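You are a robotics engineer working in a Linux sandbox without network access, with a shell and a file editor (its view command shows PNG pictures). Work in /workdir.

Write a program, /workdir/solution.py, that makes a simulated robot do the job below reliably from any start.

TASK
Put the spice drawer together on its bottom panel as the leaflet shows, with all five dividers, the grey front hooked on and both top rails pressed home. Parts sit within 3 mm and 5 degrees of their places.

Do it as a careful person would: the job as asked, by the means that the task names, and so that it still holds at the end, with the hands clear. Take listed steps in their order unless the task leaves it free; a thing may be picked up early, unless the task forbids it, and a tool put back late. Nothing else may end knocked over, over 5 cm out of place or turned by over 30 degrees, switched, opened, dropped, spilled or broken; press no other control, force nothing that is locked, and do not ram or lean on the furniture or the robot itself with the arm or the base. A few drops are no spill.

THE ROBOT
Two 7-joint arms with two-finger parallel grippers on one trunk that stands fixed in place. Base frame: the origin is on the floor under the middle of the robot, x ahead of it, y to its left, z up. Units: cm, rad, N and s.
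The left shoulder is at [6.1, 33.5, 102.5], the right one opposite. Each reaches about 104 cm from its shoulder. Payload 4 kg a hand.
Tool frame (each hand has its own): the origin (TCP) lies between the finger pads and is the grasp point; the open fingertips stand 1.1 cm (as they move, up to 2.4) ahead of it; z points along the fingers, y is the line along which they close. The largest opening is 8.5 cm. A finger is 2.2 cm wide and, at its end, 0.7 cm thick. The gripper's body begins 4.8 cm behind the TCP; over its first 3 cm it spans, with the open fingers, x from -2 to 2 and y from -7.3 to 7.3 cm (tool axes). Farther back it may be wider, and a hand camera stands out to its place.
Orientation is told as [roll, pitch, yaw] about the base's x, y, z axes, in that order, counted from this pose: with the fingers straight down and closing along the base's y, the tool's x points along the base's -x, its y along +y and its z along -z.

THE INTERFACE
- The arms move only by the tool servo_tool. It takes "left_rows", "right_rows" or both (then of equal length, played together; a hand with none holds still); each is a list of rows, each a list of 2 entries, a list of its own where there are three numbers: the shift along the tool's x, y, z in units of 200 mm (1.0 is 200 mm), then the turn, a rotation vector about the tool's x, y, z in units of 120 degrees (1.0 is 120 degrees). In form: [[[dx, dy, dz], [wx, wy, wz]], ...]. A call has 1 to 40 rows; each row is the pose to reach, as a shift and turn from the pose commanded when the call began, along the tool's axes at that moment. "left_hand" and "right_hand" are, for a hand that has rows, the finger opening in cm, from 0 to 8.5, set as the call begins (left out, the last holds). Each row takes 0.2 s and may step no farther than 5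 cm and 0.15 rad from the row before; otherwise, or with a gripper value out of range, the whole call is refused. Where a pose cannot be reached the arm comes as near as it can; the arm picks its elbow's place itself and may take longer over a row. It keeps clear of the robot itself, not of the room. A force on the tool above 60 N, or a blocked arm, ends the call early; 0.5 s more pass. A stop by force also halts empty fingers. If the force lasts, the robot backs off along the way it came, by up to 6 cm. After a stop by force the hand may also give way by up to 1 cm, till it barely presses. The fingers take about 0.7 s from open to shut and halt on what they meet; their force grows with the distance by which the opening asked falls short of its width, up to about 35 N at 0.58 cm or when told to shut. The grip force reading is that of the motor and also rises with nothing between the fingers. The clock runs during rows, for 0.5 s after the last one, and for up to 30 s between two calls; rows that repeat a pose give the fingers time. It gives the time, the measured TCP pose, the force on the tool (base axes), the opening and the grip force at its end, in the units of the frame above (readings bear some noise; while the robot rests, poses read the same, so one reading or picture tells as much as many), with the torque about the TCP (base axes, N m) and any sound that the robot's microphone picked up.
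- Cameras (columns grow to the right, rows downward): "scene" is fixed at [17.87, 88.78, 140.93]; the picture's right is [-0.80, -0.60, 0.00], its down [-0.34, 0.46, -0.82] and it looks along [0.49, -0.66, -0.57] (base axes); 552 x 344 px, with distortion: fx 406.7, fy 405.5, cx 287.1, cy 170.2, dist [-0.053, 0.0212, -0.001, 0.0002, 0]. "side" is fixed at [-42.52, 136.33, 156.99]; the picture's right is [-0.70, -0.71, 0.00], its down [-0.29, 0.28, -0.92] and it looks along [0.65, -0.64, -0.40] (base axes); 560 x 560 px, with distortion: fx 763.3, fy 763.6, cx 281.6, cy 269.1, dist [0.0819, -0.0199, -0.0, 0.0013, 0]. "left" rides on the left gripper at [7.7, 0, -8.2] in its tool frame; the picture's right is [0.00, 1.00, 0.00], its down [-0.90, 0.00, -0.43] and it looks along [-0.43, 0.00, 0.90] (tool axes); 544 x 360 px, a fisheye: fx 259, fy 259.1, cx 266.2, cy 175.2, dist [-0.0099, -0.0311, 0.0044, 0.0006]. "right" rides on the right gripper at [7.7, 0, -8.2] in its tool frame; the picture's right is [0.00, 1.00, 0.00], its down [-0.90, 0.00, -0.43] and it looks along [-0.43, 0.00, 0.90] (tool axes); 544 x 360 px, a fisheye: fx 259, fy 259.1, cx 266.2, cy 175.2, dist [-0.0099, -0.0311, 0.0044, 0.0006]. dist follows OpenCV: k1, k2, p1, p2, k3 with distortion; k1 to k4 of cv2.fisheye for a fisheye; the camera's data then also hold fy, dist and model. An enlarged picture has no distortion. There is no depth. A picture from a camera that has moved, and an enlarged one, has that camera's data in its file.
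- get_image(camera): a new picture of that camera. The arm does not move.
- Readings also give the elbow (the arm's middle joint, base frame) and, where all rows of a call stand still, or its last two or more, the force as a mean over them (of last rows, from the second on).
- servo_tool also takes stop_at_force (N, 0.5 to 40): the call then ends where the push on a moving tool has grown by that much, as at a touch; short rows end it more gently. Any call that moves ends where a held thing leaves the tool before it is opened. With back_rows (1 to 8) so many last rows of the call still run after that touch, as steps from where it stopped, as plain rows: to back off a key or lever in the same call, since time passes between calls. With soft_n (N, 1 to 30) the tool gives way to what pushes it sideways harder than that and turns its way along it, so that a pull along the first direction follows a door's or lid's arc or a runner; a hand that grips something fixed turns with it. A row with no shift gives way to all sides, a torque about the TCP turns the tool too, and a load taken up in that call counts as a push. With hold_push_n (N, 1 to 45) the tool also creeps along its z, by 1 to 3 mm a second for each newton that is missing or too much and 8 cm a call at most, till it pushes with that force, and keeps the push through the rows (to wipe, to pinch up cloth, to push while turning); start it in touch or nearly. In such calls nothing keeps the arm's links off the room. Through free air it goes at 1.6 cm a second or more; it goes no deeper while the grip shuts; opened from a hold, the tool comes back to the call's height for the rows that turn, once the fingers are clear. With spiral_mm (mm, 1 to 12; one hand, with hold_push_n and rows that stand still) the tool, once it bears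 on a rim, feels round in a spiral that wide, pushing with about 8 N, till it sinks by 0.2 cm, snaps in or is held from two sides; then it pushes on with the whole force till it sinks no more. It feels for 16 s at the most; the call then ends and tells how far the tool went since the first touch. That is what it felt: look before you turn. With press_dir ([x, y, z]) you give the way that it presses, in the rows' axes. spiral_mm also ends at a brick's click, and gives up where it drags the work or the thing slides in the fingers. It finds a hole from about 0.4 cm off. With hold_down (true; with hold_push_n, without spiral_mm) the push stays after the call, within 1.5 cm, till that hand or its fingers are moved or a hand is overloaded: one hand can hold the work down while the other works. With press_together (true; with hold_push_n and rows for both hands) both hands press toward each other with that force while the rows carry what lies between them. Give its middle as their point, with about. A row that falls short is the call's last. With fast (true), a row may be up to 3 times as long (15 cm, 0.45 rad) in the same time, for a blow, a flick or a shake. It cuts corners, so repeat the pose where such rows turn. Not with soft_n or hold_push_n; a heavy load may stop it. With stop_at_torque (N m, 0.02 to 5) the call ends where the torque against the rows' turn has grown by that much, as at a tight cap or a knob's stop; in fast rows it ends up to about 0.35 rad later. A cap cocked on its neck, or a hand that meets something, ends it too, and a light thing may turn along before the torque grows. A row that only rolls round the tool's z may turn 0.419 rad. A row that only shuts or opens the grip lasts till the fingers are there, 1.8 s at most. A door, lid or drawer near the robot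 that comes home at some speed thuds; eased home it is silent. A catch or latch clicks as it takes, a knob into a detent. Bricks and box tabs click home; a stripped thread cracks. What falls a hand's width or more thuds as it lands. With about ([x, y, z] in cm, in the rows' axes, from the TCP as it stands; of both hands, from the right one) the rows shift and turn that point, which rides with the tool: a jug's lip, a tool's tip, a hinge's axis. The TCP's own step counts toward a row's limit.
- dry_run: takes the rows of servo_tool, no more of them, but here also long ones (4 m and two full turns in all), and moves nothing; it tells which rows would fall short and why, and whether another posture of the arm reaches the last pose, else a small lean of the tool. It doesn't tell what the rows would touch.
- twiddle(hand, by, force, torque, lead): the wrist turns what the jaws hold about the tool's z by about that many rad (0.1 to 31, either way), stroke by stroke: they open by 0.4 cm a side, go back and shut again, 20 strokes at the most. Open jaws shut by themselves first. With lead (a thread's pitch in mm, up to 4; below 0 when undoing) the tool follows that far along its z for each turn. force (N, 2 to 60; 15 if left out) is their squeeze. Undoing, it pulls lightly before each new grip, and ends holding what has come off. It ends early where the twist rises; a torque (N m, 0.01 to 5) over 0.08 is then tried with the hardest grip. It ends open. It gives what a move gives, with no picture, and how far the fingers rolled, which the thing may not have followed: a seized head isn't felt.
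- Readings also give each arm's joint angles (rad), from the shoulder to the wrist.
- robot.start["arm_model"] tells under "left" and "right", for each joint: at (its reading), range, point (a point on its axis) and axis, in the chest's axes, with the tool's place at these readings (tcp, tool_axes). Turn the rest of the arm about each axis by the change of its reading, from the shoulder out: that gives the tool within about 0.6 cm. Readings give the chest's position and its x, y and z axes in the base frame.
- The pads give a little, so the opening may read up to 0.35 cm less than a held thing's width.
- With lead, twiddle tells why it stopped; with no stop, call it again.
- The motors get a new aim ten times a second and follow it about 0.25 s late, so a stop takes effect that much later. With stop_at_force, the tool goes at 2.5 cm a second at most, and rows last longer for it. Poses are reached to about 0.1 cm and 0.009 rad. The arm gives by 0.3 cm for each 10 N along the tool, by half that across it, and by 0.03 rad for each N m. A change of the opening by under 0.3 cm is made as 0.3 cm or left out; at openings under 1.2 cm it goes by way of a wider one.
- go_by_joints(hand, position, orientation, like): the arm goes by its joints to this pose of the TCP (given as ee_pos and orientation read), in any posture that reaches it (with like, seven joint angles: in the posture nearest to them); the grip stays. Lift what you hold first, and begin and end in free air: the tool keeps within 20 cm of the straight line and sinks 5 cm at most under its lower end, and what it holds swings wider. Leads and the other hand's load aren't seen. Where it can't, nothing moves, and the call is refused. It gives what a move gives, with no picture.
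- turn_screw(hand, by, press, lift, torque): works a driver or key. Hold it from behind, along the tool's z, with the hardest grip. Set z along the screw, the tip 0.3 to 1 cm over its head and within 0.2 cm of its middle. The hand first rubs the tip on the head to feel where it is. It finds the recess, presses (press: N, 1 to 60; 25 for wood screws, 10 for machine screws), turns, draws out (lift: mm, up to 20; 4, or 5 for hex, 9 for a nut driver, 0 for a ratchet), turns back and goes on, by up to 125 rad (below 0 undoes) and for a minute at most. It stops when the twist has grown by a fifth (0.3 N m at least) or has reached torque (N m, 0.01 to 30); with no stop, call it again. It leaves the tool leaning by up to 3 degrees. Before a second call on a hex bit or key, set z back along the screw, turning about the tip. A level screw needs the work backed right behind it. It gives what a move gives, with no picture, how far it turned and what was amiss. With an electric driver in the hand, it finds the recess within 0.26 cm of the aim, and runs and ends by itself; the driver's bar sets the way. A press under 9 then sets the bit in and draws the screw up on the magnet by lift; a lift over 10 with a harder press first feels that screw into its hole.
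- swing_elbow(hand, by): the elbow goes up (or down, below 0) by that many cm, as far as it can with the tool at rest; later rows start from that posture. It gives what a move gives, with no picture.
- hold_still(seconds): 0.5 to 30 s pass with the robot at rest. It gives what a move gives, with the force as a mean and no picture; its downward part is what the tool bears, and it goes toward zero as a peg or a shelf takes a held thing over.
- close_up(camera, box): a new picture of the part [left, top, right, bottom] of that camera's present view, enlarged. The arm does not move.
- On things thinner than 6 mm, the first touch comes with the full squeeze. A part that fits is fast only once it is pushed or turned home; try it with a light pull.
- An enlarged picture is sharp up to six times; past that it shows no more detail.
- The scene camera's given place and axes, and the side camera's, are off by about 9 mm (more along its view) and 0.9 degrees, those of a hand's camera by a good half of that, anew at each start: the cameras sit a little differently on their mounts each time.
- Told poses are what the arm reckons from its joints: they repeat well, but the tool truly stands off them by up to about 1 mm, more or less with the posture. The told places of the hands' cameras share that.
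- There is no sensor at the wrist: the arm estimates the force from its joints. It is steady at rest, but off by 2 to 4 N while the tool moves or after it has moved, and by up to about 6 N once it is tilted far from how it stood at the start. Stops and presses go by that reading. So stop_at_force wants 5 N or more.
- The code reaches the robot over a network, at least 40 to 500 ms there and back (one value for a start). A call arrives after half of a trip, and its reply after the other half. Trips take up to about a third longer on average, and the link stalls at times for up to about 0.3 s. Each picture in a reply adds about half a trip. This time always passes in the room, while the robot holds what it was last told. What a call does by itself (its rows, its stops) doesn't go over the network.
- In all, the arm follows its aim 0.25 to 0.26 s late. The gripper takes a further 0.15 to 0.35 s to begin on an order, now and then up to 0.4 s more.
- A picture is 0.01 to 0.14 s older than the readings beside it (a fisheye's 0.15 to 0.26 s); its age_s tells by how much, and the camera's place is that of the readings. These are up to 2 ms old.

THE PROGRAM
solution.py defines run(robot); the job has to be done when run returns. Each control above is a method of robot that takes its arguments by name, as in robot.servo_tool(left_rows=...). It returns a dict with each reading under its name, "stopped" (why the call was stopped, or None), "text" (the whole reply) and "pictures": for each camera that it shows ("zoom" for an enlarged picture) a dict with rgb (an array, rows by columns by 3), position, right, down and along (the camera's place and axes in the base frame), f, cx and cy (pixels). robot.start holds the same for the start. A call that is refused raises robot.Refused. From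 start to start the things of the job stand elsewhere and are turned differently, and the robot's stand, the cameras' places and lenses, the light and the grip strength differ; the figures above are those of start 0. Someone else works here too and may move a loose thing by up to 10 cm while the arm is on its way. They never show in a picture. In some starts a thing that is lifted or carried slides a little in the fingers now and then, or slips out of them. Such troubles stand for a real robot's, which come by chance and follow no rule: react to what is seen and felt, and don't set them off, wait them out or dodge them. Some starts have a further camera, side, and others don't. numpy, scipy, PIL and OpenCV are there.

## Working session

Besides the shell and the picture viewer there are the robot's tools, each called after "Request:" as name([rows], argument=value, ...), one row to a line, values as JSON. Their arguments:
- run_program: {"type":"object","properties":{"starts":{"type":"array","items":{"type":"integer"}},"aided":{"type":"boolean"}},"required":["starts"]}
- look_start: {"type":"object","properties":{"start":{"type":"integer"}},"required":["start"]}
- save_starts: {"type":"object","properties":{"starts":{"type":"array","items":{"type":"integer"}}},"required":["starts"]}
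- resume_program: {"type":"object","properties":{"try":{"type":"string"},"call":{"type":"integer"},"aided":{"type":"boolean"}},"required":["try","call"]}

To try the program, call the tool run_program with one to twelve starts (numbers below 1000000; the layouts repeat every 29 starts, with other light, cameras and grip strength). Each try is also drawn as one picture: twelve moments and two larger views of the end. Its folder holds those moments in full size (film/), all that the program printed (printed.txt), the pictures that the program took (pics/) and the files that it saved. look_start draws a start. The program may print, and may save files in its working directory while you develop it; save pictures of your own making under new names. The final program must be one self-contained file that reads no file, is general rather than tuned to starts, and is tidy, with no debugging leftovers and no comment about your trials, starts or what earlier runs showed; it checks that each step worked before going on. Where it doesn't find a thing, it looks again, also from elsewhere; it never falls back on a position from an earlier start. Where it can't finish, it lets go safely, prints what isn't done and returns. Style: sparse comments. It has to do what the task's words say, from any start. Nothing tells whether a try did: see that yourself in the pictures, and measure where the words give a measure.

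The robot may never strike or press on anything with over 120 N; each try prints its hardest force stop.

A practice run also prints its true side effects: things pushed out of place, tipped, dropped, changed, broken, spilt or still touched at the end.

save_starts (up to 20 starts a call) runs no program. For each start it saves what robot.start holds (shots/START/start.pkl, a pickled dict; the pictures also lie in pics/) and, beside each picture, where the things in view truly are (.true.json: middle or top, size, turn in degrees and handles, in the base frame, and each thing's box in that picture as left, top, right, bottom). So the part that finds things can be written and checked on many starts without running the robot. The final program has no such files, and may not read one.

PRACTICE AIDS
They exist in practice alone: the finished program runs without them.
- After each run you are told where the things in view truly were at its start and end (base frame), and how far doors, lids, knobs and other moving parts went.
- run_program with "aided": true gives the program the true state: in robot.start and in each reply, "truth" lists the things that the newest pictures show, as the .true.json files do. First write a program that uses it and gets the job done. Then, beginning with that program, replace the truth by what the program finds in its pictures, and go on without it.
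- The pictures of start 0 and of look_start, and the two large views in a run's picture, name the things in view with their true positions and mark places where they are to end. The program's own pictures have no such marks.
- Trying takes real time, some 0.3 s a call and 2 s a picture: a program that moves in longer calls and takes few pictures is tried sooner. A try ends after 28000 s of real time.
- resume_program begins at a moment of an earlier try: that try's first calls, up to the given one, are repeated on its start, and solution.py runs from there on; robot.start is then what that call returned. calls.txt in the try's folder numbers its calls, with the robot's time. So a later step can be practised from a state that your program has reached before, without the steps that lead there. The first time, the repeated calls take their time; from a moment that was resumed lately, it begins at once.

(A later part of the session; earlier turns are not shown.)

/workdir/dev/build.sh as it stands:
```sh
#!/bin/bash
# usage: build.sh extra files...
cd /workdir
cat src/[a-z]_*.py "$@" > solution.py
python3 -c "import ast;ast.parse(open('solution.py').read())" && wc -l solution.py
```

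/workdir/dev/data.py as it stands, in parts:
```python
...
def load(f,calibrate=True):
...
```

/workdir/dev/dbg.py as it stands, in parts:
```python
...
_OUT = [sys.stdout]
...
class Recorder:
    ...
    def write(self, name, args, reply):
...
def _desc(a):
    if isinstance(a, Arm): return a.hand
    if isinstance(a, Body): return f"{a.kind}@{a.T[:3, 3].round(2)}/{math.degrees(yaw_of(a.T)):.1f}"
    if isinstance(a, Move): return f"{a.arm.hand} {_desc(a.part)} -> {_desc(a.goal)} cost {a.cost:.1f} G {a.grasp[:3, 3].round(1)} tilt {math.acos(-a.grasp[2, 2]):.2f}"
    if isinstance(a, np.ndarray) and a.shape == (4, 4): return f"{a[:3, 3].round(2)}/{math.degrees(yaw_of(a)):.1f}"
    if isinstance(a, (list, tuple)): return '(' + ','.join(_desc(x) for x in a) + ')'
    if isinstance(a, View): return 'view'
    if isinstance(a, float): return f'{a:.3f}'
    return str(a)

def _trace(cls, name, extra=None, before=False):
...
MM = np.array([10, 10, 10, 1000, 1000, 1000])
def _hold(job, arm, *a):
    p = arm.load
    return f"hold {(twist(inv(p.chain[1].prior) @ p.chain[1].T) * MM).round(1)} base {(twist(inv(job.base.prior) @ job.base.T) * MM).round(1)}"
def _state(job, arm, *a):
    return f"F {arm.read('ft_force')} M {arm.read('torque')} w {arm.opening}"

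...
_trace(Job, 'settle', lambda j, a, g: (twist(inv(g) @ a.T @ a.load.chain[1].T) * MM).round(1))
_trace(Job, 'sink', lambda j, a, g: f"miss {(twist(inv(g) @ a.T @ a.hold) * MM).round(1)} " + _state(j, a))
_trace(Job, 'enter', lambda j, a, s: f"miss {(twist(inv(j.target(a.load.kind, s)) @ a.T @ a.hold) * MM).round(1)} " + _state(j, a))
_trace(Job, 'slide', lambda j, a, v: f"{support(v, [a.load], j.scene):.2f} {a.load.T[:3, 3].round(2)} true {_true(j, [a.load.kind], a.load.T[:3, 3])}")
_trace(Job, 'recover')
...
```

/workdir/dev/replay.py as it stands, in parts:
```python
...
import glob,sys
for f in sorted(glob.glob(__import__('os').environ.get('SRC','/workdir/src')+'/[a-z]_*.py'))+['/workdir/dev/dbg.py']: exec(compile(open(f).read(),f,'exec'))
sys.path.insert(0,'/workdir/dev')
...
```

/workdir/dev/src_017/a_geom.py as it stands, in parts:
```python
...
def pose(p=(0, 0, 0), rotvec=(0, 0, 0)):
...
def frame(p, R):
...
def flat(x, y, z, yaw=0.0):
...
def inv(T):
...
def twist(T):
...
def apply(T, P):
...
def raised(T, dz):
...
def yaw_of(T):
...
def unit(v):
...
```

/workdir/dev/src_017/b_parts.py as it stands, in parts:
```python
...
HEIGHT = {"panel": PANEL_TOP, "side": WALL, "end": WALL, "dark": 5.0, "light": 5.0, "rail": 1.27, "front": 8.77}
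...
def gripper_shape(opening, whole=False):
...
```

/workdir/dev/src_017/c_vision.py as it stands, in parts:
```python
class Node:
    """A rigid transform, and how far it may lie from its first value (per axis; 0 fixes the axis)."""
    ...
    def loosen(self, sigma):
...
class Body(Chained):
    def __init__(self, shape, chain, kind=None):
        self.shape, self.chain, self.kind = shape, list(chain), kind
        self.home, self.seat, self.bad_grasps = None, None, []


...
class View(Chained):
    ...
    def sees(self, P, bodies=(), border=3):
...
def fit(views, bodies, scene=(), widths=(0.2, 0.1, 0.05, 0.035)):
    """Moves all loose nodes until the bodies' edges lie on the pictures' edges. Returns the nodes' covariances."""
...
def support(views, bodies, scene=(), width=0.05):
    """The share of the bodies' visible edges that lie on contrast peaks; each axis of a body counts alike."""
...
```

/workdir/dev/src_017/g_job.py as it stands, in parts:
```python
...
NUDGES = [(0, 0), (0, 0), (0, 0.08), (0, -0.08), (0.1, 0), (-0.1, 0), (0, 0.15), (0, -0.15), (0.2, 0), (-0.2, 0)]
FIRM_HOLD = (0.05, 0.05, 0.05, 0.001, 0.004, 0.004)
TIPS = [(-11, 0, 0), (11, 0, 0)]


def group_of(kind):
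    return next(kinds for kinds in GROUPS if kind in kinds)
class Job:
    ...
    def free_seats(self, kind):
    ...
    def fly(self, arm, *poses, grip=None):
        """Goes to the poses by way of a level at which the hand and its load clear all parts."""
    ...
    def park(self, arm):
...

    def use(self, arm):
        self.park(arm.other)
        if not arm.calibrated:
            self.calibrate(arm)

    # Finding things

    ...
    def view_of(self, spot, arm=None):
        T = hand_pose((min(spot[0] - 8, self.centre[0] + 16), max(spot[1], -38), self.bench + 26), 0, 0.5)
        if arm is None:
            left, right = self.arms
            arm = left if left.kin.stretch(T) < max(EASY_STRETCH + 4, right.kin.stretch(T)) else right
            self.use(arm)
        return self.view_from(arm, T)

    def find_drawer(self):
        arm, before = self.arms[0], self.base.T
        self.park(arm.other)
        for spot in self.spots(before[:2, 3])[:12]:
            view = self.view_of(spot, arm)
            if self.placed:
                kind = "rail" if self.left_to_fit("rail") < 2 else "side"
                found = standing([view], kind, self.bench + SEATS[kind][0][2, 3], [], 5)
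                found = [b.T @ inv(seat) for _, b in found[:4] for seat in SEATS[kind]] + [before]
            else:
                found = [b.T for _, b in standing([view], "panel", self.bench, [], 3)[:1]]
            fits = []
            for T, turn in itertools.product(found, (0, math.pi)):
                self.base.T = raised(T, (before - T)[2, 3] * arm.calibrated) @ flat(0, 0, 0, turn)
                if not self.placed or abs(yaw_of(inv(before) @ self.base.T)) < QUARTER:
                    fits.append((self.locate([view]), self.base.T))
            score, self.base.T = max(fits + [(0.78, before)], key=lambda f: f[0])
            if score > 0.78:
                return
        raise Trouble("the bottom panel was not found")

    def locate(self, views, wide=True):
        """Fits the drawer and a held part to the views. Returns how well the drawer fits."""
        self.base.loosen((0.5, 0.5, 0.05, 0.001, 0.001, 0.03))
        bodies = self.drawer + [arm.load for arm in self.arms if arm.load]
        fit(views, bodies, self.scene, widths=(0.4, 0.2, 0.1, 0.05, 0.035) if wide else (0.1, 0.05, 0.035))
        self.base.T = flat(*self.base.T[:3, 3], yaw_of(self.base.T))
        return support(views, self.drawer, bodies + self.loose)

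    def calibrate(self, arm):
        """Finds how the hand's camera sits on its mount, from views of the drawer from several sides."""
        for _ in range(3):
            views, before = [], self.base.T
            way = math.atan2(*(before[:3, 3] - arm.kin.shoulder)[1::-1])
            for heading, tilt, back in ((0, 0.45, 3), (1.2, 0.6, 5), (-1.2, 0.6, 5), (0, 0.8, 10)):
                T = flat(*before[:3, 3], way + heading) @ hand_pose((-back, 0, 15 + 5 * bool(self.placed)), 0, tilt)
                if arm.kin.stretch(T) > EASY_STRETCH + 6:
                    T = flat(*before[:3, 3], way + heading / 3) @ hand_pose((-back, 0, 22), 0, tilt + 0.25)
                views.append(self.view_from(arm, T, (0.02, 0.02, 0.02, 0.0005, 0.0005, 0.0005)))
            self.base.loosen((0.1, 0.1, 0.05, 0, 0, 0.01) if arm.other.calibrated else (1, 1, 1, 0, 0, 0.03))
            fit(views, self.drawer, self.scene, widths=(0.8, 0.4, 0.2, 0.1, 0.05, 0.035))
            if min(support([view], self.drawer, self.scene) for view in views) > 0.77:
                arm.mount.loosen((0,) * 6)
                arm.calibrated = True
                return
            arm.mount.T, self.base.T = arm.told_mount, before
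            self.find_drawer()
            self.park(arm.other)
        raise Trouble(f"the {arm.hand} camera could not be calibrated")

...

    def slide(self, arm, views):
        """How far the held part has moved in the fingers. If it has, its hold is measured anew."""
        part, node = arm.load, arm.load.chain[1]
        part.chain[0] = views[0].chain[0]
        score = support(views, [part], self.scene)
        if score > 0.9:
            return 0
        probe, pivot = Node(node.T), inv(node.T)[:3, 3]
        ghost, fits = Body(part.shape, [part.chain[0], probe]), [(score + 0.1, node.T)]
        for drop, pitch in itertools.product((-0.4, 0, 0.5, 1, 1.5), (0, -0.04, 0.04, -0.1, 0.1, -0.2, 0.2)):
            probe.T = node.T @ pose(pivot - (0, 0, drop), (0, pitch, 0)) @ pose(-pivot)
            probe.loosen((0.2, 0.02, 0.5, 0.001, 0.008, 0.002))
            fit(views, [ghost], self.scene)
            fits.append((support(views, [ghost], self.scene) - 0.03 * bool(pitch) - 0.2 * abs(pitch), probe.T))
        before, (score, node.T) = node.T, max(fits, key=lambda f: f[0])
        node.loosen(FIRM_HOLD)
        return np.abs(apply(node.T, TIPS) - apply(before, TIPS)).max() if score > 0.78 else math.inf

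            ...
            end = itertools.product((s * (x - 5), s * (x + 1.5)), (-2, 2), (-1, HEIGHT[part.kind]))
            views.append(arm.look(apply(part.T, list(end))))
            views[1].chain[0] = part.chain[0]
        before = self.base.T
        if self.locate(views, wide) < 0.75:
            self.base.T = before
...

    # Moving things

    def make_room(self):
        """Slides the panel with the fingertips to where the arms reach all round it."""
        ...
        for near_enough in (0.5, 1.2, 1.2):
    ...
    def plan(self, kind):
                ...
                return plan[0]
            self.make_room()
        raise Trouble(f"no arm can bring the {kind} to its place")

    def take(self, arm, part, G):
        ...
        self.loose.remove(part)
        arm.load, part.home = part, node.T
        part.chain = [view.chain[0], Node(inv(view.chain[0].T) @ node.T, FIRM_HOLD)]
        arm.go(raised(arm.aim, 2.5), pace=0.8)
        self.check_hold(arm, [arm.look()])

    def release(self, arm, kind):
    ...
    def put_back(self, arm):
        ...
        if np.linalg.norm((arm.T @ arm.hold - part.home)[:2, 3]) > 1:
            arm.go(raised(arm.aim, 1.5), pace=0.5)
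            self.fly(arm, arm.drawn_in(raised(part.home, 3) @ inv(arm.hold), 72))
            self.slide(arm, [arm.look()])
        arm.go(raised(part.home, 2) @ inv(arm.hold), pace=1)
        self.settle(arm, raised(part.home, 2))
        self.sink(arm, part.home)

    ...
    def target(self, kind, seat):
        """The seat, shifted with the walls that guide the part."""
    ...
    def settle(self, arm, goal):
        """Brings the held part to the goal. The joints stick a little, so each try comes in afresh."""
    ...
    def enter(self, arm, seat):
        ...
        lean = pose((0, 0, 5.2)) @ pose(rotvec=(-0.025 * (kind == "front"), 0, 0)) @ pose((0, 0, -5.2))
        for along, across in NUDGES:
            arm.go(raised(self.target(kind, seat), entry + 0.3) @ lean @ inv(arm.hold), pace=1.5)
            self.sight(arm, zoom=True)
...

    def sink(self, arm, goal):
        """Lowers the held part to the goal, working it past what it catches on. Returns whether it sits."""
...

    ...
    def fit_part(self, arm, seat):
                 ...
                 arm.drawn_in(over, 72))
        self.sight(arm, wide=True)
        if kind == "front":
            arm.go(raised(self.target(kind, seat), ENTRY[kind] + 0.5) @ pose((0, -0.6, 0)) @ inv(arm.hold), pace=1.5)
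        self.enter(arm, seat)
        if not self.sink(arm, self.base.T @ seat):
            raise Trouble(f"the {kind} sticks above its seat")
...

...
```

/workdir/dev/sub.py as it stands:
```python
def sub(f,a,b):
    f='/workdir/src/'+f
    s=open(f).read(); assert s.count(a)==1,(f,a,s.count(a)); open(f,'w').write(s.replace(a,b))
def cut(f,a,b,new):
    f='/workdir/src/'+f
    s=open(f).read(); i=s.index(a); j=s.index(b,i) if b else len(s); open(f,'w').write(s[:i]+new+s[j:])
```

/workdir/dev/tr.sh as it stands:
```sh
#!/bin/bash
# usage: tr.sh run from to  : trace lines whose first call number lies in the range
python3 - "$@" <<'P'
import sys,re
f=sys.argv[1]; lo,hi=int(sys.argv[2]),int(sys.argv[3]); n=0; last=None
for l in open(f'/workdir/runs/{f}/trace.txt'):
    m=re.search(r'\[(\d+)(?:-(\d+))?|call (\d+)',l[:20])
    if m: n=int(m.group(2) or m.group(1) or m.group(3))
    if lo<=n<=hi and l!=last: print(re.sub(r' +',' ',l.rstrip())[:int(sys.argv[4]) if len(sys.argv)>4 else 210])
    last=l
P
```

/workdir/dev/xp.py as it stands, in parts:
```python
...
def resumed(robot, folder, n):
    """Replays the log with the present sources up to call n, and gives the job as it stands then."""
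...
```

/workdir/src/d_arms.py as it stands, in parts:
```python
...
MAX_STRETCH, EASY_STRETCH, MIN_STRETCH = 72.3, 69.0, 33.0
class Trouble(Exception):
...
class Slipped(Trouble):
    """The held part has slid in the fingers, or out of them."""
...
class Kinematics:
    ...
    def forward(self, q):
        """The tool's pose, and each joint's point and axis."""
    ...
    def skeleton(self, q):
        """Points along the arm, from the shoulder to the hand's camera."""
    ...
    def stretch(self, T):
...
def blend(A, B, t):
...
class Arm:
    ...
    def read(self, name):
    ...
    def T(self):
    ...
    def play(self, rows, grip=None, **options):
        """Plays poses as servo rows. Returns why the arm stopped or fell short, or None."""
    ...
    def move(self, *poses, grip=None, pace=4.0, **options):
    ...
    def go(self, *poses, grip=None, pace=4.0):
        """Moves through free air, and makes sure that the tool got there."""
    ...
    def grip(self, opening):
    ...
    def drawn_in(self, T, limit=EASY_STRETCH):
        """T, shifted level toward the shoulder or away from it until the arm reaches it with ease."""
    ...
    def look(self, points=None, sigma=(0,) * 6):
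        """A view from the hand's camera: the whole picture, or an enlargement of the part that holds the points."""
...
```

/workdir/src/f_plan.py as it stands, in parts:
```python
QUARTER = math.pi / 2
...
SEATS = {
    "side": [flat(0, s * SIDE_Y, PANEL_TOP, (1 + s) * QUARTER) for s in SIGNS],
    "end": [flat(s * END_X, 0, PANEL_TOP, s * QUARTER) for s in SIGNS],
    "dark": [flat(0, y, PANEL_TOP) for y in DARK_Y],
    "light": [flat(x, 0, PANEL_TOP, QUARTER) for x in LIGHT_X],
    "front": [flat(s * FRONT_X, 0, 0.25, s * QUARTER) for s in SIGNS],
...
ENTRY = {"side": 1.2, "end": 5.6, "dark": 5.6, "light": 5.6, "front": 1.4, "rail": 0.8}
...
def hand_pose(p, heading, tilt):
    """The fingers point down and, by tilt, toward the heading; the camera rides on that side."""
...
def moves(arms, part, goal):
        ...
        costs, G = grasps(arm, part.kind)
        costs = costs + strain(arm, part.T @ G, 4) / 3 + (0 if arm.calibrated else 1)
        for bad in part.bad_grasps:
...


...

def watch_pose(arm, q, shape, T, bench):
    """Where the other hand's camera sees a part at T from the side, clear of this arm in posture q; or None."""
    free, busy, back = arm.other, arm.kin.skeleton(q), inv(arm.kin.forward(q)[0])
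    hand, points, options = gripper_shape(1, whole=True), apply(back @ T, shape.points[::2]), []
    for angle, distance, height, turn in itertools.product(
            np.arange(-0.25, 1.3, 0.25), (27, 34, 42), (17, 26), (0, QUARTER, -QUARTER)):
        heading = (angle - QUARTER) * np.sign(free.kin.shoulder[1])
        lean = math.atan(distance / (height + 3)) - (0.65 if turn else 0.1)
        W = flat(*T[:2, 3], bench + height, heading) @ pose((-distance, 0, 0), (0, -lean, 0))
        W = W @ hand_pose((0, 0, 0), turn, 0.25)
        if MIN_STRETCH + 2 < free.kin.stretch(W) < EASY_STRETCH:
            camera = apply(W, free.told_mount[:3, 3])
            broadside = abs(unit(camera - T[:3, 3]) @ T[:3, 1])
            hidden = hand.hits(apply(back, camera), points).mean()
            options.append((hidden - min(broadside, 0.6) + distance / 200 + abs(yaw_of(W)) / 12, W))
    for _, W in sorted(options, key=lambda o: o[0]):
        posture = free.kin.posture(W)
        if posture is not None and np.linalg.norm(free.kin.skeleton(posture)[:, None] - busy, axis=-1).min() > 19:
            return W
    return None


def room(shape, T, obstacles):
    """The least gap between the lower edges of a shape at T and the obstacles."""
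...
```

```bash
cd /workdir; python3 - <<'P'
exec(open('dev/sub.py').read())
cut('f_plan.py','def watch_pose','def room(shape','''def watch_pose(arm, q, shape, T, bench):
    """Where the other hand's camera sees a part at T from the side, clear of this arm in posture q; or None."""
    free, busy, points = arm.other, arm.kin.skeleton(q), apply(T, shape.points[::2])
    hand, fingers = Body(gripper_shape(1, whole=True), [Node(arm.kin.forward(q)[0])]), gripper_shape(8.5)
    options = []
    for angle, distance, height, turn in itertools.product(
            np.arange(-0.25, 1.3, 0.25), (27, 34, 42), (bench + 17, bench + 26), (0, QUARTER, -QUARTER)):
        heading = (angle - QUARTER) * np.sign(free.kin.shoulder[1])
        lean = math.atan(distance / (height + 7 - T[2, 3])) - (0.55 if turn else 0.1)
        W = flat(*T[:2, 3], height, heading) @ pose((-distance, 0, 0), (0, -lean, 0)) @ hand_pose((0, 0, 0), turn, 0.25)
        if MIN_STRETCH + 2 < free.kin.stretch(W) < EASY_STRETCH:
            view = View(free.lens.picture, [Node(W), free.mount], [hand, Body(fingers, [Node(W)])])
            broadside = min(abs(unit(view.T[:3, 3] - T[:3, 3]) @ T[:3, 1]), 0.6)
            options.append((view.sees(points, border=20).mean() + broadside - distance / 200 - abs(yaw_of(W)) / 12, W))
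    for _, W in sorted(options, key=lambda o: -o[0]):
        posture = free.kin.posture(W)
        if posture is not None and np.linalg.norm(free.kin.skeleton(posture)[:, None] - busy, axis=-1).min() > 19:
            return W
    return None


''')
P
time OMP_NUM_THREADS=1 timeout 560 python3 dev/t17.py 0 2 5 8 11 20 21 26 28
```

```text
 0 64,13 |si L81/39 L85/39 |en L71/29 L63/40 |da L81/40 R83/40 |li R62/30 L71/29 R62/30 |fr L64/47 |ra R83/40 R69/40
 2 65,9 |si L88/39 L88/39 |en L78/29 L70/40 |da L88/40 L88/40 |li L54/32 L68/32 R55/30 |fr L55/37 |ra R76/40 R76/40
 5 58,15 |si L56/31 L59/39 |en L75/32 L77/40 |da R48/48 R48/47 |li L75/32 L75/32 R87/40 |fr L77/39 |ra R54/48 R48/48
 8 59,17 |si L53/31 L63/30 |en L71/32 L71/32 |da R52/47 R89/30 |li L71/32 L71/32 L71/32 |fr L73/39 |ra R58/48 R52/48
11 68,15 |si L83/30 L58/31 |en L73/40 L87/40 |da L58/32 L83/29* |li R69/32 L87/40 R69/32 |fr L87/39 |ra L83/32 R33/40*
20 59,8 |si L82/39 L82/39 |en L62/32 L64/40 |da L84/40 L84/40 |li L61/30 L61/30 R61/30 |fr L72/28 |ra L68/40 R68/40
21 55,14 |si L87/39 L79/39 |en L77/37 L77/29 |da L87/40 L87/40 |li L52/32 L69/40 L69/40 |fr L77/28 |ra R77/40 R63/40
26 58,30 |si L74/39 L74/39 |en L49/38 L64/31 |da L88/40 L88/40 |li L43/48 L64/31 R65/48 |fr L49/30 |ra L74/40 L74/40
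28 65,32 |si L66/31 L66/31 |en L51/40 L43/31 |da L83/40 L83/40 |li L43/31 L43/31 L43/31 |fr L36/39 |ra L68/40 L68/40
real	0m23.047s
user	0m22.241s
sys	0m0.244s
```

```bash
cd /workdir; python3 - <<'P'
exec(open('dev/sub.py').read())
G='g_job.py'
sub(G,'''FIRM_HOLD = (0.05, 0.05, 0.05, 0.001, 0.004, 0.004)
''','')
sub(G,'''    def use(self, arm):
        self.park(arm.other)
        if not arm.calibrated:
            self.calibrate(arm)

''','')
sub(G,'''            arm = left if left.kin.stretch(T) < max(EASY_STRETCH + 4, right.kin.stretch(T)) else right
            self.use(arm)
''','''            near_enough = left.kin.stretch(T) < max(EASY_STRETCH + 4, right.kin.stretch(T))
            arm = left if near_enough or not right.calibrated else right
        self.park(arm.other)
''')
sub(G,'''        arm, before = self.arms[0], self.base.T
        self.park(arm.other)
''','''        arm, before = self.arms[0], self.base.T
''')
cut(G,'    def locate(','    def calibrate(','''    def locate(self, views):
        """Fits the drawer to the views. Returns how well it fits."""
        scene = self.scene + [arm.load for arm in self.arms if arm.load]
        self.base.loosen((0.5, 0.5, 0.05, 0.001, 0.001, 0.03))
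        fit(views, self.drawer, scene, widths=(0.4, 0.2, 0.1, 0.05, 0.035))
        self.base.T = flat(*self.base.T[:3, 3], yaw_of(self.base.T))
        return support(views, self.drawer, scene)

''')
sub(G,'''            views, before = [], self.base.T
''','''            self.park(arm.other)
            views, before = [], self.base.T
''')
sub(G,'''            self.find_drawer()
            self.park(arm.other)
''','''            self.find_drawer()
''')
cut(G,'    def slide(','    # Moving things','''    def measure_hold(self, arm, views):
        """Finds how the held part lies in the fingers. Its own hand sees it edge-on, and so can't see it pitch."""
        part, node = arm.load, arm.load.chain[1]
        part.chain[0] = views[0].chain[0]
        alone, pivot, start, fits = len(views) == 1, apply(inv(node.T), PADS), node.T, []
        for pitch, drop in itertools.product((0,) if alone else (0, -0.05, 0.05, -0.12, 0.12), (0, 0.5, 1, 1.5, -0.5)):
            node.T = start @ pose(pivot - (0, 0, drop), (0, pitch, 0)) @ pose(-pivot)
            node.loosen((0.03, 0.05, 0.3, 0.001, 0.002, 0.004) if alone else (0.2, 0.05, 0.3, 0.001, 0.03, 0.004))
            fit(views, [part], self.scene, widths=(0.3, 0.15, 0.07, 0.035))
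            fits.append((support(views, [part], self.scene) + 0.04 * (not fits), node.T))
            if fits[-1][0] > 0.95:
                break
        score, T = max(fits, key=lambda f: f[0])
        node.T = T if score > 0.75 else start
        return score > 0.75

    def glance(self, arm):
        return self.measure_hold(arm, [arm.look()])

    def sight(self, arm, zoom=False):
        """Measures the held part and the drawer with both hands' cameras."""
        part, views, before = arm.load, [arm.look()], self.base.T
        part.chain[0] = views[0].chain[0]
        corners = itertools.product(*zip(part.shape.lo - (3, 2, 4), part.shape.hi + (3, 2, 1)))
        views.append(arm.other.look(apply(part.T, list(corners)), (0.2, 0.2, 0.2, 0.003, 0.003, 0.003)))
        if zoom:
            s, x = np.sign(inv(arm.hold)[0, 0]), part.shape.hi[0]
            end = itertools.product((s * (x - 5), s * (x + 1.5)), (-2, 2), (-1, HEIGHT[part.kind]))
            views.append(arm.look(apply(part.T, list(end))))
            views[2].chain[0] = part.chain[0]
        if self.locate(views) < 0.72:
            self.base.T = before
            raise Trouble("the drawer is not where it was")
        views[1].chain[0].loosen((0,) * 6)
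        return self.measure_hold(arm, views)

    def check_hold(self, arm, measured):
        moved = twist(pose(-PADS) @ arm.hold @ inv(arm.load.first_hold) @ pose(PADS))
        if not measured or np.linalg.norm(moved[:3]) > 0.6 or np.linalg.norm(moved[3:]) > 0.15:
            raise Slipped(f"the {arm.load.kind} slid in the fingers")

''')
sub(G,'''TIPS = [(-11, 0, 0), (11, 0, 0)]
''','''TIPS = [(-11, 0, 0), (11, 0, 0)]
# The point of the tool about which a held part turns when one of its ends is caught.
PADS = np.array([0, 0, 2.0])
''')
sub(G,'''            self.use(arm)
            top =''','''            self.park(arm.other)
            top =''')
sub(G,'''        arm.load, part.home = part, node.T
        part.chain = [view.chain[0], Node(inv(view.chain[0].T) @ node.T, FIRM_HOLD)]
        arm.go(raised(arm.aim, 2.5), pace=0.8)
        self.check_hold(arm, [arm.look()])
''','''        arm.load, part.home, part.first_hold = part, node.T, inv(view.chain[0].T) @ node.T
        part.chain = [view.chain[0], Node(part.first_hold)]
        arm.go(raised(arm.aim, 2.5), pace=0.8)
        self.check_hold(arm, self.glance(arm))
''')
sub('c_vision.py','self.home, self.seat, self.bad_grasps = None, None, []','self.home, self.first_hold, self.seat, self.bad_grasps = None, None, None, []')
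sub(G,'''            arm.go(raised(arm.aim, 1.5), pace=0.5)
            self.fly(arm, arm.drawn_in(raised(part.home, 3) @ inv(arm.hold), 72))
            self.slide(arm, [arm.look()])
''','''            arm.go(raised(arm.aim, 1.5), pace=0.5)
            self.park(arm.other)
            self.fly(arm, arm.drawn_in(raised(part.home, 3) @ inv(arm.hold), 72))
            self.glance(arm)
''')
sub(G,'self.sink(arm, part.home)','self.sink(arm, part.home, self.glance)')
cut(G,'        for along, across in NUDGES:\n            arm.go(raised(self.target','    def sink(','''        depth = min(0.65, entry - 0.3)
        for along, across in NUDGES:
            arm.go(raised(self.target(kind, seat), entry + 0.3) @ lean @ inv(arm.hold), pace=1.5)
            self.check_hold(arm, self.sight(arm, zoom=True))
            nudge = flat(along, across / (1 + abs(caught)), 0, across * caught / 22)
            self.settle(arm, raised(self.target(kind, seat), entry + 0.3) @ nudge @ lean)
            top = arm.aim
            arm.play([raised(top, -(0.3 + depth) * min(k / 6, 1)) for k in range(1, 9)])
            self.sight(arm)
            heights = self.heights(arm, self.base.T @ seat)
            if heights.max() < entry - depth / 2:
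                return
            caught = np.sign(heights[1] - heights[0]) * (np.ptp(heights) > 0.15)
            arm.go(raised(top, 0.3))
        raise Trouble(f"the {kind} does not go in")

''')
sub(G,'def sink(self, arm, goal):','def sink(self, arm, goal, measure):')
sub(G,'''                self.slide(arm, [arm.look()])
''','''                measure(arm)
''')
sub(G,'''        self.sight(arm, wide=True)
''','''        W = watch_pose(arm, arm.q, arm.load.shape, arm.T @ arm.hold, self.bench)
        if W is not None:
            self.fly(arm.other, W, grip=8.5)
        self.check_hold(arm, self.sight(arm))
''')
sub(G,'self.sink(arm, self.base.T @ seat):','self.sink(arm, self.base.T @ seat, self.sight):')
sub(G,'''        self.use(arm)
        snaps''','''        self.park(arm.other)
        snaps''')
sub(G,'''        self.make_room()
        for kind in SEATS:''','''        self.make_room()
        self.calibrate(self.arms[1])
        for kind in SEATS:''')
sub('f_plan.py',' / 3 + (0 if arm.calibrated else 1)',' / 3')

s=open('dev/dbg.py').read()
i=s.index("def _hold("); j=s.index("def _state(")
s=s[:i]+'''def _hold(job, arm, *a):
    p = arm.load
    return f"hold {(twist(inv(p.first_hold) @ arm.hold) * MM).round(1)} base {(twist(inv(job.base.prior) @ job.base.T) * MM)[[0,1,2,5]].round(1)}"
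'''+s[j:]
s=s.replace('''_trace(Job, 'sink', lambda j, a, g:''','''_trace(Job, 'sink', lambda j, a, g, *r:''')
s=s.replace('''_trace(Job, 'slide', lambda j, a, v: f"{support(v, [a.load], j.scene):.2f} ''','''_trace(Job, 'slide')
_trace(Job, 'measure_hold', lambda j, a, v: f"{[round(support([x], [a.load], j.scene), 2) for x in v]} ''')
s=s.replace("    if isinstance(a, View): return 'view'","    if isinstance(a, View): return 'view'\n    if callable(a): return a.__name__")
open('dev/dbg.py','w').write(s)
P
grep -n "use(\|wide\|FIRM\|slide(" src/*.py; dev/build.sh dev/dbg.py
```

```text
src/e_find.py:41:    long, wide = round(length / step), max(1, round(width / step))
src/e_find.py:51:        tips = cv2.dilate(cv2.blur(np.maximum(across, hidden), (1, max(1, wide - 2))), np.ones((1, 3)))
src/e_find.py:57:        score *= cv2.blur(cv2.warpAffine(colour, turn, (size, size)), (long - 3, max(1, wide - 2)))
1490 solution.py
```

Request:
run_program(starts=[107,114], aided=true)

```text
start 107: the program ran to its end; ended at 981 s after 548 calls; force stops 0; side effects: none; picture: runs/021_start107/film.png
truly, at the start (base frame, cm): drawer bottom middle [58.9, 8.2, 75.2], turned -90.0 degrees; drawer side middle [58.5, 39.6, 78.0], turned -90.0 degrees; drawer end middle [58.5, 35.3, 77.6], turned 90.0 degrees; dark divider middle [58.9, -12.1, 77.3], turned -92.0 degrees; drawer side middle [58.5, 30.9, 78.0], turned 90.0 degrees; drawer end middle [58.5, 26.6, 77.6], turned -90.0 degrees; dark divider middle [58.7, -19.5, 77.3], turned -92.0 degrees; light divider middle [59.0, -8.4, 77.3], turned -92.0 degrees; light divider middle [58.8, -15.8, 77.3], turned -92.0 degrees; light divider middle [58.5, -23.2, 77.3], turned -92.0 degrees; grey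 shaker front middle [58.1, 53.1, 78.4], turned -90.0 degrees; walnut top rail middle [53.4, -27.6, 74.6], turned -90.0 degrees; walnut top rail middle [69.5, -36.3, 74.6], turned 85.0 degrees; divider rack middle [58.8, -15.8, 75.1], turned -92.0 degrees; maple clamping caul middle [60.2, -73.3, 90.4], turned 89.0 degrees; board rack middle [58.5, 33.1, 75.1], turned -90.0 degrees
truly, at the end (base frame, cm): drawer bottom middle [59.2, 8.1, 75.2], turned -90.0 degrees; drawer side middle [59.2, 19.5, 78.4], turned -90.0 degrees; drawer end middle [48.3, 8.2, 78.0], turned 0.0 degrees; dark divider middle [59.2, 4.5, 77.7], turned -90.0 degrees; drawer side middle [59.2, -3.2, 78.4], turned 90.0 degrees; drawer end middle [70.2, 8.1, 78.0], turned -180.0 degrees; dark divider middle [59.2, 11.7, 77.7], turned -90.0 degrees; light divider middle [53.8, 8.2, 77.7], turned -180.0 degrees; light divider middle [64.6, 8.1, 77.7], turned -180.0 degrees; light divider middle [59.2, 8.2, 77.7], turned 0.0 degrees; grey shaker front middle [72.6, 8.2, 78.5], turned -180.0 degrees; walnut top rail middle [59.2, 19.5, 81.5], turned -90.0 degrees; walnut top rail middle [59.2, -3.2, 81.5], turned 90.0 degrees; maple clamping caul middle [60.2, -73.3, 90.4], turned 89.0 degrees; board rack middle [58.5, 33.1, 75.1], turned -90.0 degrees; maple clamping caul middle [67.1, -73.7, 90.4], turned 89.0 degrees
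The drawer is assembled.
calls 548 t 981.1

start 114: the program ran to its end; ended at 829 s after 437 calls; force stops 0; side effects: none; picture: runs/021_start114/film.png
truly, at the start (base frame, cm): drawer bottom middle [68.2, 20.8, 75.2], turned 91.0 degrees; drawer side middle [72.3, 51.0, 78.0], turned -89.0 degrees; drawer end middle [72.4, 46.7, 77.6], turned 91.0 degrees; dark divider middle [69.2, 0.0, 77.3], turned -86.0 degrees; drawer side middle [72.5, 42.3, 78.0], turned 91.0 degrees; drawer end middle [72.6, 38.0, 77.6], turned -89.0 degrees; dark divider middle [69.7, -7.4, 77.3], turned -86.0 degrees; light divider middle [68.9, 3.7, 77.3], turned -86.0 degrees; light divider middle [69.4, -3.7, 77.3], turned -86.0 degrees; light divider middle [70.0, -11.1, 77.3], turned -86.0 degrees; grey shaker front middle [92.9, 59.1, 78.4], turned -87.0 degrees; walnut top rail middle [72.4, -18.9, 74.6], turned -85.0 degrees; walnut top rail middle [75.9, -24.6, 74.6], turned 96.0 degrees; divider rack middle [69.4, -3.7, 75.1], turned -86.0 degrees; board rack middle [72.5, 44.5, 75.1], turned -89.0 degrees
truly, at the end (base frame, cm): drawer bottom middle [63.5, 20.7, 75.2], turned 91.0 degrees; drawer side middle [63.4, 32.1, 78.4], turned -89.0 degrees; drawer end middle [72.8, 47.4, 77.6], turned 90.0 degrees; dark divider middle [69.2, 0.0, 77.3], turned -86.0 degrees; drawer side middle [63.6, 9.4, 78.4], turned 91.0 degrees; drawer end middle [74.4, 20.9, 78.0], turned -179.0 degrees; dark divider middle [69.7, -7.4, 77.3], turned -86.0 degrees; light divider middle [68.9, 3.7, 77.3], turned -86.0 degrees; light divider middle [69.4, -3.7, 77.3], turned -86.0 degrees; light divider middle [70.0, -11.1, 77.3], turned -86.0 degrees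; grey shaker front middle [92.9, 59.1, 78.4], turned -87.0 degrees; walnut top rail middle [72.4, -18.9, 74.6], turned -85.0 degrees; walnut top rail middle [75.9, -24.6, 74.6], turned 96.0 degrees; maple clamping caul middle [75.2, -63.3, 90.4], turned 89.0 degrees; board rack middle [72.4, 45.2, 75.1], turned -89.0 degrees
Trying again: the right arm did not arrive (right hand out of reach, approached as far as the arm can: row 23 (row 23: the arm would meet the robot's body; short by 2.4 cm and 0.052 rad)).
Trying again: the right arm did not arrive (right hand out of reach, approached as far as the arm can: row 1 (row 1: the arm would meet the robot's body; short by 1.9 cm and 0.052 rad)).
Trying again: the right arm did not arrive (right hand out of reach, approached as far as the arm can: row 22 (row 22: the arm would meet the robot's body; short by 2.9 cm and 0.07 rad)).
Trying again: the right arm did not arrive (right hand out of reach, approached as far as the arm can: row 21 (row 21: the arm would meet the robot's body; short by 3.0 cm and 0.07 rad)).
Trying again: the right arm did not arrive (right hand out of reach, approached as far as the arm can: row 1 (row 1: the arm would meet the robot's body; short by 2.0 cm and 0.052 rad)).
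Trying again: the right arm did not arrive (right hand out of reach, approached as far as the arm can: row 21 (row 21: the arm would meet the robot's body; short by 2.7 cm and 0.052 rad)).
Trying again: the right arm did not arrive (right hand out of reach, approached as far as the arm can: row 1 (row 1: the arm would meet the robot's body; short by 1.9 cm and 0.052 rad)).
Trying again: the right arm did not arrive (right hand out of reach, approached as far as the arm can: row 22 (row 22: the arm would meet the robot's body; short by 2.5 cm and 0.052 rad)).
Trying again: the right arm did not arrive (right hand out of reach, approached as far as the arm can: row 21 (row 21: the arm would meet the robot's body; short by 2.7 cm and 0.07 rad)).
Not done: the end could not be fitted. Still to fit: 1 end, 2 dark, 3 light, 1 front, 2 rail.
calls 437 t 829.2
```

```bash
cd /workdir; grep -n "would meet" runs/021_start114/trace.txt | head -1 | cut -c1-60; n=$(grep "would meet" runs/021_start114/trace.txt | head -1 | sed 's/.*call \([0-9]*\).*/\1/'); python3 dev/calls.py runs/021_start114 $((n-2)) $((n+1)) j | cut -c1-220; grep "enter(\|sink(" runs/021_start107/trace.txt | sed 's/  */ /g; s/ F \[.*//' | cut -c1-150; dev/tr.sh 021_start107 200 260 200 | grep -v "locate\|plan\|confirm\|take"
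```

```text
93:    !! call 182 servo_tool: None ["right hand out of reac
180 313.0 servo {'right_rows': 3, 'right_hand': 8.5} [40.0, -45.02, 110.78] [0.0, 0.299, 3.142] F [-0.3, -1.6, 0.0] w 8.52 [-1.651, 0.654, -2.042, 1.763, -2.445, -1.417, 2.726] 
181 go_by_joints {'hand': 'right', 'position': [27.139261124386124, 12.162474734278756, 95.77824496397335], 'orientation': [2.220446049250313e-16, 1.206896240321519, -2.8207963267948966], 'like': [1.7683342325378693, 0.6
182 319.4 servo {'right_rows': 25, 'right_hand': 8.5} [27.73, 10.04, 91.51] [0.005, 1.157, -2.833] F [-0.6, 1.2, 0.6] w 8.52 [1.168, 0.911, -0.805, 2.169, -1.401, -1.723, 0.326] 
183 320.9 servo {'left_rows': 4} [52.75, 21.35, 89.57] [-0.004, 0.55, 1.578] F [0.1, -1.9, -1.7] w 1.21 [-0.599, 0.761, -0.817, 1.7, -0.028, 0.827, 1.532] 
 [41-52] enter(left, [ 0. 11.35 1.2 ]/180.0) -> None miss [ 0.1 -0.1 5.4 -1.1 -1.6 1.3]
 [52-53] sink(left, [58.8 -3.31 75.17]/-0.3, g) -> True miss [ 0.2 -0.4 0.1 -2.9 0.4 0.2]
 [73-82] enter(left, [ 0. -11.35 1.2 ]/0.0) -> None miss [ 0.7 -0.1 5.2 -3.2 -5.4 1.7]
 [82-83] sink(left, [58.87 19.35 75.22]/179.6, g) -> True miss [-0. -0.2 0.7 -2.4 -2.4 1.2]
 [103-118] enter(left, [-10.9 0. 1.2]/-90.0) -> None miss [-0.1 0. 50.2 1.6 -3. -0.5]
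 [118-119] sink(left, [69.88 8.06 75.25]/89.6, g) -> True miss [-0.2 0. 0.3 0.7 -1. -2.4]
 [141-152] enter(left, [10.9 0. 1.2]/90.0) -> None miss [ 0.3 -0. 49.1 -2. -4.2 -4.1]
 [152-153] sink(left, [48.06 8.04 75.22]/-90.4, g) -> True miss [ 0.1 -0. 0.3 -2. -4.2 -3.1]
 [176-187] enter(left, [ 0. -3.6 1.2]/-0.0) -> None miss [ 0.2 0.2 49.5 0.1 -2.8 0.2]
 [187-188] sink(left, [58.98 11.61 75.18]/179.6, g) -> True miss [ 0. 0.1 0.2 1.8 -0.8 -2. ]
 [208-253] enter(left, [0. 3.6 1.2]/0.0) -> None miss [ 0.3 0.2 49.7 4.4 2. 1.7]
 [253-254] sink(left, [59.01 4.46 75.14]/179.5, g) -> True miss [ 0.2 0.4 0.4 4.5 -1. 1.7]
 [277-285] enter(left, [-5.4 0. 1.2]/-90.0) -> None miss [-0.1 0. 49.8 -1.1 -0.6 -0.5]
 [285-290] sink(left, [64.46 8.05 75.25]/89.6, g) -> True miss [-0.8 -0.1 0.5 -1.3 0.6 -2.4]
 [311-326] enter(right, [0. 0. 1.2]/90.0) -> None miss [ 0.4 0.1 50.7 2.3 5.8 -2.3]
 [326-327] sink(right, [59.06 8.1 75.23]/-90.3, g) -> True miss [ 0.2 0. 0.1 2.3 -0.2 0.5]
 [352-373] enter(left, [5.4 0. 1.2]/-90.0) -> None miss [ 0.3 -0.2 49.1 5.2 4.7 -0.9]
 [373-374] sink(left, [53.7 8.03 75.29]/89.5, g) -> True miss [ 1.1 0. -0. 2.6 0.7 -0.4]
 [398-408] enter(left, [-13.45 0. 0.25]/-90.0) -> None miss [ -0.7 -0.7 7.8 -24. 2.9 0.1]
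 [408-409] sink(left, [72.58 8.03 74.31]/89.6, g) -> True miss [ 0.2 -1.1 0.1 -20.9 2.8 -1.4]
 [433-452] enter(left, [ 0. -11.35 6.8 ]/180.0) -> None miss [-0.4 -0.6 2. -1.9 5.6 2.2]
 [452-453] sink(left, [59.11 19.37 80.84]/-0.5, g) -> True miss [-0.2 -0.1 0.9 -4.9 -0.4 2.4]
 [478-534] enter(right, [ 0. 11.35 6.8 ]/0.0) -> None miss [ 1.2 -0.7 3.3 2.2 -6.6 -0.7]
 [534-535] sink(right, [59.16 -3.27 80.8 ]/179.8, g) -> True miss [ 0.6 -0.3 1.7 0.5 -0.6 -1.7]
 [204-204] measure_hold(left, (view)) -> True [0.89] [ 58.78 -12.18 77.29] true dark[58.9, -12.1, 79.8]/-92/t0/z[77.3, 82.3]
 [208-208] measure_hold(left, (view,view)) -> True [0.98, 0.95] [59.06 4.48 82.74] true dark[59.1, 4.6, 85.3]/-90/t0/z[82.8, 87.8]
 [206-208] sight(left) -> True hold [-0.2 -0. 0.1 -0.3 -1.8 -0.1] base [-0.3 -0.4 -0.2 -0.8]
 [212-212] measure_hold(left, (view,view,view)) -> True [0.97, 0.96, 1.0] [59.05 4.51 81. ] true dark[59.1, 4.6, 83.6]/-90/t0/z[81.1, 86.1]
 [209-212] sight(left) -> True hold [-0. 0.1 -0.1 -0.5 -1.6 -0.3] base [ 0.2 0.1 -0.3 -0.6]
 [212-217] settle(left, [58.99 4.46 81.03]/179.5) -> None [-0.1 0.1 -0.1 1.6 -5.3 0.8]
 [220-220] measure_hold(left, (view,view)) -> True [0.96, 0.99] [59.07 4.47 80.23] true dark[59.0, 4.6, 82.8]/-90/t2/z[80.0, 85.6]
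 [218-220] sight(left) -> True hold [-0.7 0. -0. -0.7 17.8 0.5] base [-0.3 0.2 0.1 0.3]
 [225-225] measure_hold(left, (view,view,view)) -> True [0.98, 0.98, 1.0] [59.05 4.54 80.98] true dark[59.1, 4.6, 83.5]/-90/t0/z[81.0, 86.1]
 [222-225] sight(left) -> True hold [-0.6 0.1 0. -0.9 18.4 -0.5] base [ 0.3 -0.3 -0.1 -0.8]
 [225-228] settle(left, [58.98 4.48 81.03]/179.5) -> None [0.1 0.1 0. 1.2 0.7 1.5]
 [231-231] measure_hold(left, (view,view)) -> True [0.97, 0.98] [59.1 4.47 80.16] true dark[59.0, 4.6, 82.7]/-90/t2/z[79.8, 85.6]
 [229-231] sight(left) -> True hold [-1.5 0. 0. -1.2 48.2 0.2] base [-0.2 0.3 0. 0.6]
 [236-236] measure_hold(left, (view,view,view)) -> True [0.98, 0.98, 1.0] [59.06 4.47 81.02] true dark[59.1, 4.6, 83.6]/-90/t0/z[81.1, 86.1]
 [233-236] sight(left) -> True hold [-1.4 0. -0.2 -1.4 48.8 0. ] base [-0.1 -0.3 -0.1 -0. ]
 [236-240] settle(left, [59.03 4.44 81.03]/179.3) -> None [ 0.1 0.1 0.3 3.4 0.2 -1.2]
 [243-243] measure_hold(left, (view,view)) -> True [0.95, 0.98] [59.1 4.41 80.21] true dark[59.1, 4.5, 82.7]/-90/t2/z[79.9, 85.6]
 [241-243] sight(left) -> True hold [-2.3 0. 0.1 -1.7 76.4 1.8] base [0.1 0.2 0.2 0.1]
 [248-248] measure_hold(left, (view,view,view)) -> True [0.96, 0.98, 1.0] [59.04 4.48 81.02] true dark[59.1, 4.6, 83.6]/-90/t0/z[81.0, 86.1]
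 [245-248] sight(left) -> True hold [-2.3 0.1 -0.2 -1.9 77.6 2.1] base [ 0.3 0.2 -0.2 0.5]
 [248-250] settle(left, [58.99 4.48 81.03]/179.7) -> None [ 0.1 0.1 -0.2 4.7 3.9 1.2]
 [253-253] measure_hold(left, (view,view)) -> True [0.94, 1.0] [59.05 4.49 80.11] true dark[59.1, 4.6, 82.7]/-90/t0/z[80.1, 85.2]
 [251-253] sight(left) -> True hold [-2.4 0.1 0.2 -2.3 76.7 0.1] base [-0.2 -0.2 0.1 0.2]
 [208-253] enter(left, [0. 3.6 1.2]/0.0) -> None miss [ 0.3 0.2 49.7 4.4 2. 1.7] F [ 0.3 -0.7 0.3] M [-0.04 0.29 0.02] w 0.61
 [253-254] sink(left, [59.01 4.46 75.14]/179.5, g) -> True miss [ 0.2 0.4 0.4 4.5 -1. 1.7] F [0.7 1.9 4. ] M [-0.31 0.56 -0.05] w 0.61
 [254-255] push(left, 8) -> None F [-0.9 2.8 7.9] M [-0.27 0.57 -0.03] w 0.61
 [258-260] check(left, dark@[59.05 4.49 80.11]/179.6, [0. 3.6 1.2]/0.0, False) -> True [-0. -0.1 0. 0. 0. 1. ] true dark[59.1, 4.6, 77.7]/-90/t0/z[75.2, 80.2] panel[59.0, 8.1, 75.2]/-90/t0/z[74.0, 76.
[260 t=470] fit_next(light) ...
```

```bash
cd /workdir; cp -r src dev/src_021; cat > dev/x6.py <<'E'

def where(job, arm, seat):
    kind = arm.load.kind; s = np.sign(inv(arm.hold)[0, 0]); L = arm.load.shape.hi[0]
    P = apply(inv(job.target(kind, seat)) @ arm.T @ arm.hold, [(s * L, 0, 0), (-s * L, 0, 0)])
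    return np.array([10*s*P[:,0].mean(), 10*s*P[0,1], 10*s*P[1,1], P[0,2], P[1,2]])

def trial(job, arm, seat, along, far, near, wiggle):
    kind = arm.load.kind; entry = ENTRY[kind]; s = np.sign(inv(arm.hold)[0, 0]); L = arm.load.shape.hi[0]
    arm.go(raised(job.target(kind, seat), entry + 0.3) @ inv(arm.hold), pace=1.5)
    job.sight(arm, zoom=True)
    nudge = flat(s * along / 10, s * (far + near) / 20, 0, (far - near) / 20 / L)
    job.settle(arm, raised(job.target(kind, seat), entry + 0.3) @ nudge)
    top = arm.aim
    if wiggle:
        a = where(job, arm, seat)
        rows = []
        for k in range(36):
            t = k / 35; r = wiggle / 10 * (k < 34)
            rows.append(pose((r * math.cos(k * 1.1), r * math.sin(k * 1.1), -0.3 - 0.65 * t)) @ top)
        arm.play(rows + rows[-1:] * 2)
    else:
        arm.play([raised(top, -d) for d in (0.15, 0.3, 0.4, 0.4)])
        a = where(job, arm, seat)
        arm.play([raised(top, -d) for d in (0.55, 0.7, 0.85, 0.95, 0.95, 0.95)])
    job.sight(arm)
    b = where(job, arm, seat)
    ok = b[3:].max() < entry - 0.32
    m = twist(inv(arm.load.first_hold) @ arm.hold)
    print(f"w{wiggle} at {a[0]:5.1f} {a[1]:5.1f} {a[2]:5.1f} z {a[3]:.2f} -> {b[0]:5.1f} {b[1]:5.1f} {b[2]:5.1f} z {b[3]:.2f} {b[4]:.2f} {'IN' if ok else '--'} p{m[4]*1000:.0f} d{m[2]*10:.0f} drawer", (twist(inv(job.base.prior) @ job.base.T) * MM)[[0, 1, 5]].round(1))
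    if ok and abs(m[4]) > 0.04:
        goal = job.base.T @ seat
        level = frame((0, 0, 0), (goal @ inv(arm.load.first_hold))[:3, :3])
        job.sink(arm, goal, job.sight)
        for k in range(1, 7):
            T = blend(arm.aim, raised(goal @ inv(arm.load.first_hold), -0.1), 1 / (7 - k)); arm.move(T, pace=0.2)
        arm.play([arm.aim] * 3); arm.grip(1.2); arm.play([arm.aim] * 2); arm.grip(0)
        arm.load.chain[1].T = inv(arm.T) @ goal
        arm.move(raised(arm.T, entry + 0.5), pace=0.5)
        job.sight(arm)
    else:
        arm.move(raised(arm.T, 1.2), pace=0.4)
    return ok, m[4]

def run(robot):
    job, R = resumed(robot, *WHERE)
    _OUT[0] = open('trace.txt', 'w')
    arm = [a for a in job.arms if a.load][0]
    kind = arm.load.kind
    seats = [s @ flat(0, 0, 0, t) for s in job.free_seats(kind) for t in (0, math.pi)]
    seat = min(seats, key=lambda s: np.abs(twist(inv(job.base.T @ s) @ arm.T @ arm.hold)[[0, 1, 5]]).sum())
    for t in TRIALS:
        ok, p = trial(job, arm, seat, *t)
        for k in range(4):
            if not ok and abs(p) > 0.07: ok, p = trial(job, arm, seat, -0.7 * np.sign(p) * -np.sign(inv(arm.hold)[0, 0]), 0, 0, 1.0 * (k % 2))
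E
cat > /tmp/w.py <<'E'
WHERE=('021_start107',208)
TRIALS=[(-1,0,0,0),(0,0,0,1.2),(0,0.6,0,0),(0,0,0,1.2),(0,-0.6,0,0),(-0.5,0,0,0),(0.5,0,0,1.2),(-0.7,1,0,0),(-0.7,-1,0,0),(-0.7,0,1,0),(-0.7,0,-1,0),(-1.6,0,0,0),(0,1,0,1.2),(0,0,1,1.2),(0,-1,0,1.2),(0,0,0,0),(-0.7,1.6,0,0),(-0.7,-1.6,0,0),(-2.2,0,0,0)]
E
dev/build.sh dev/dbg.py dev/xp.py dev/x6.py /tmp/w.py
```

```text
1564 solution.py
```

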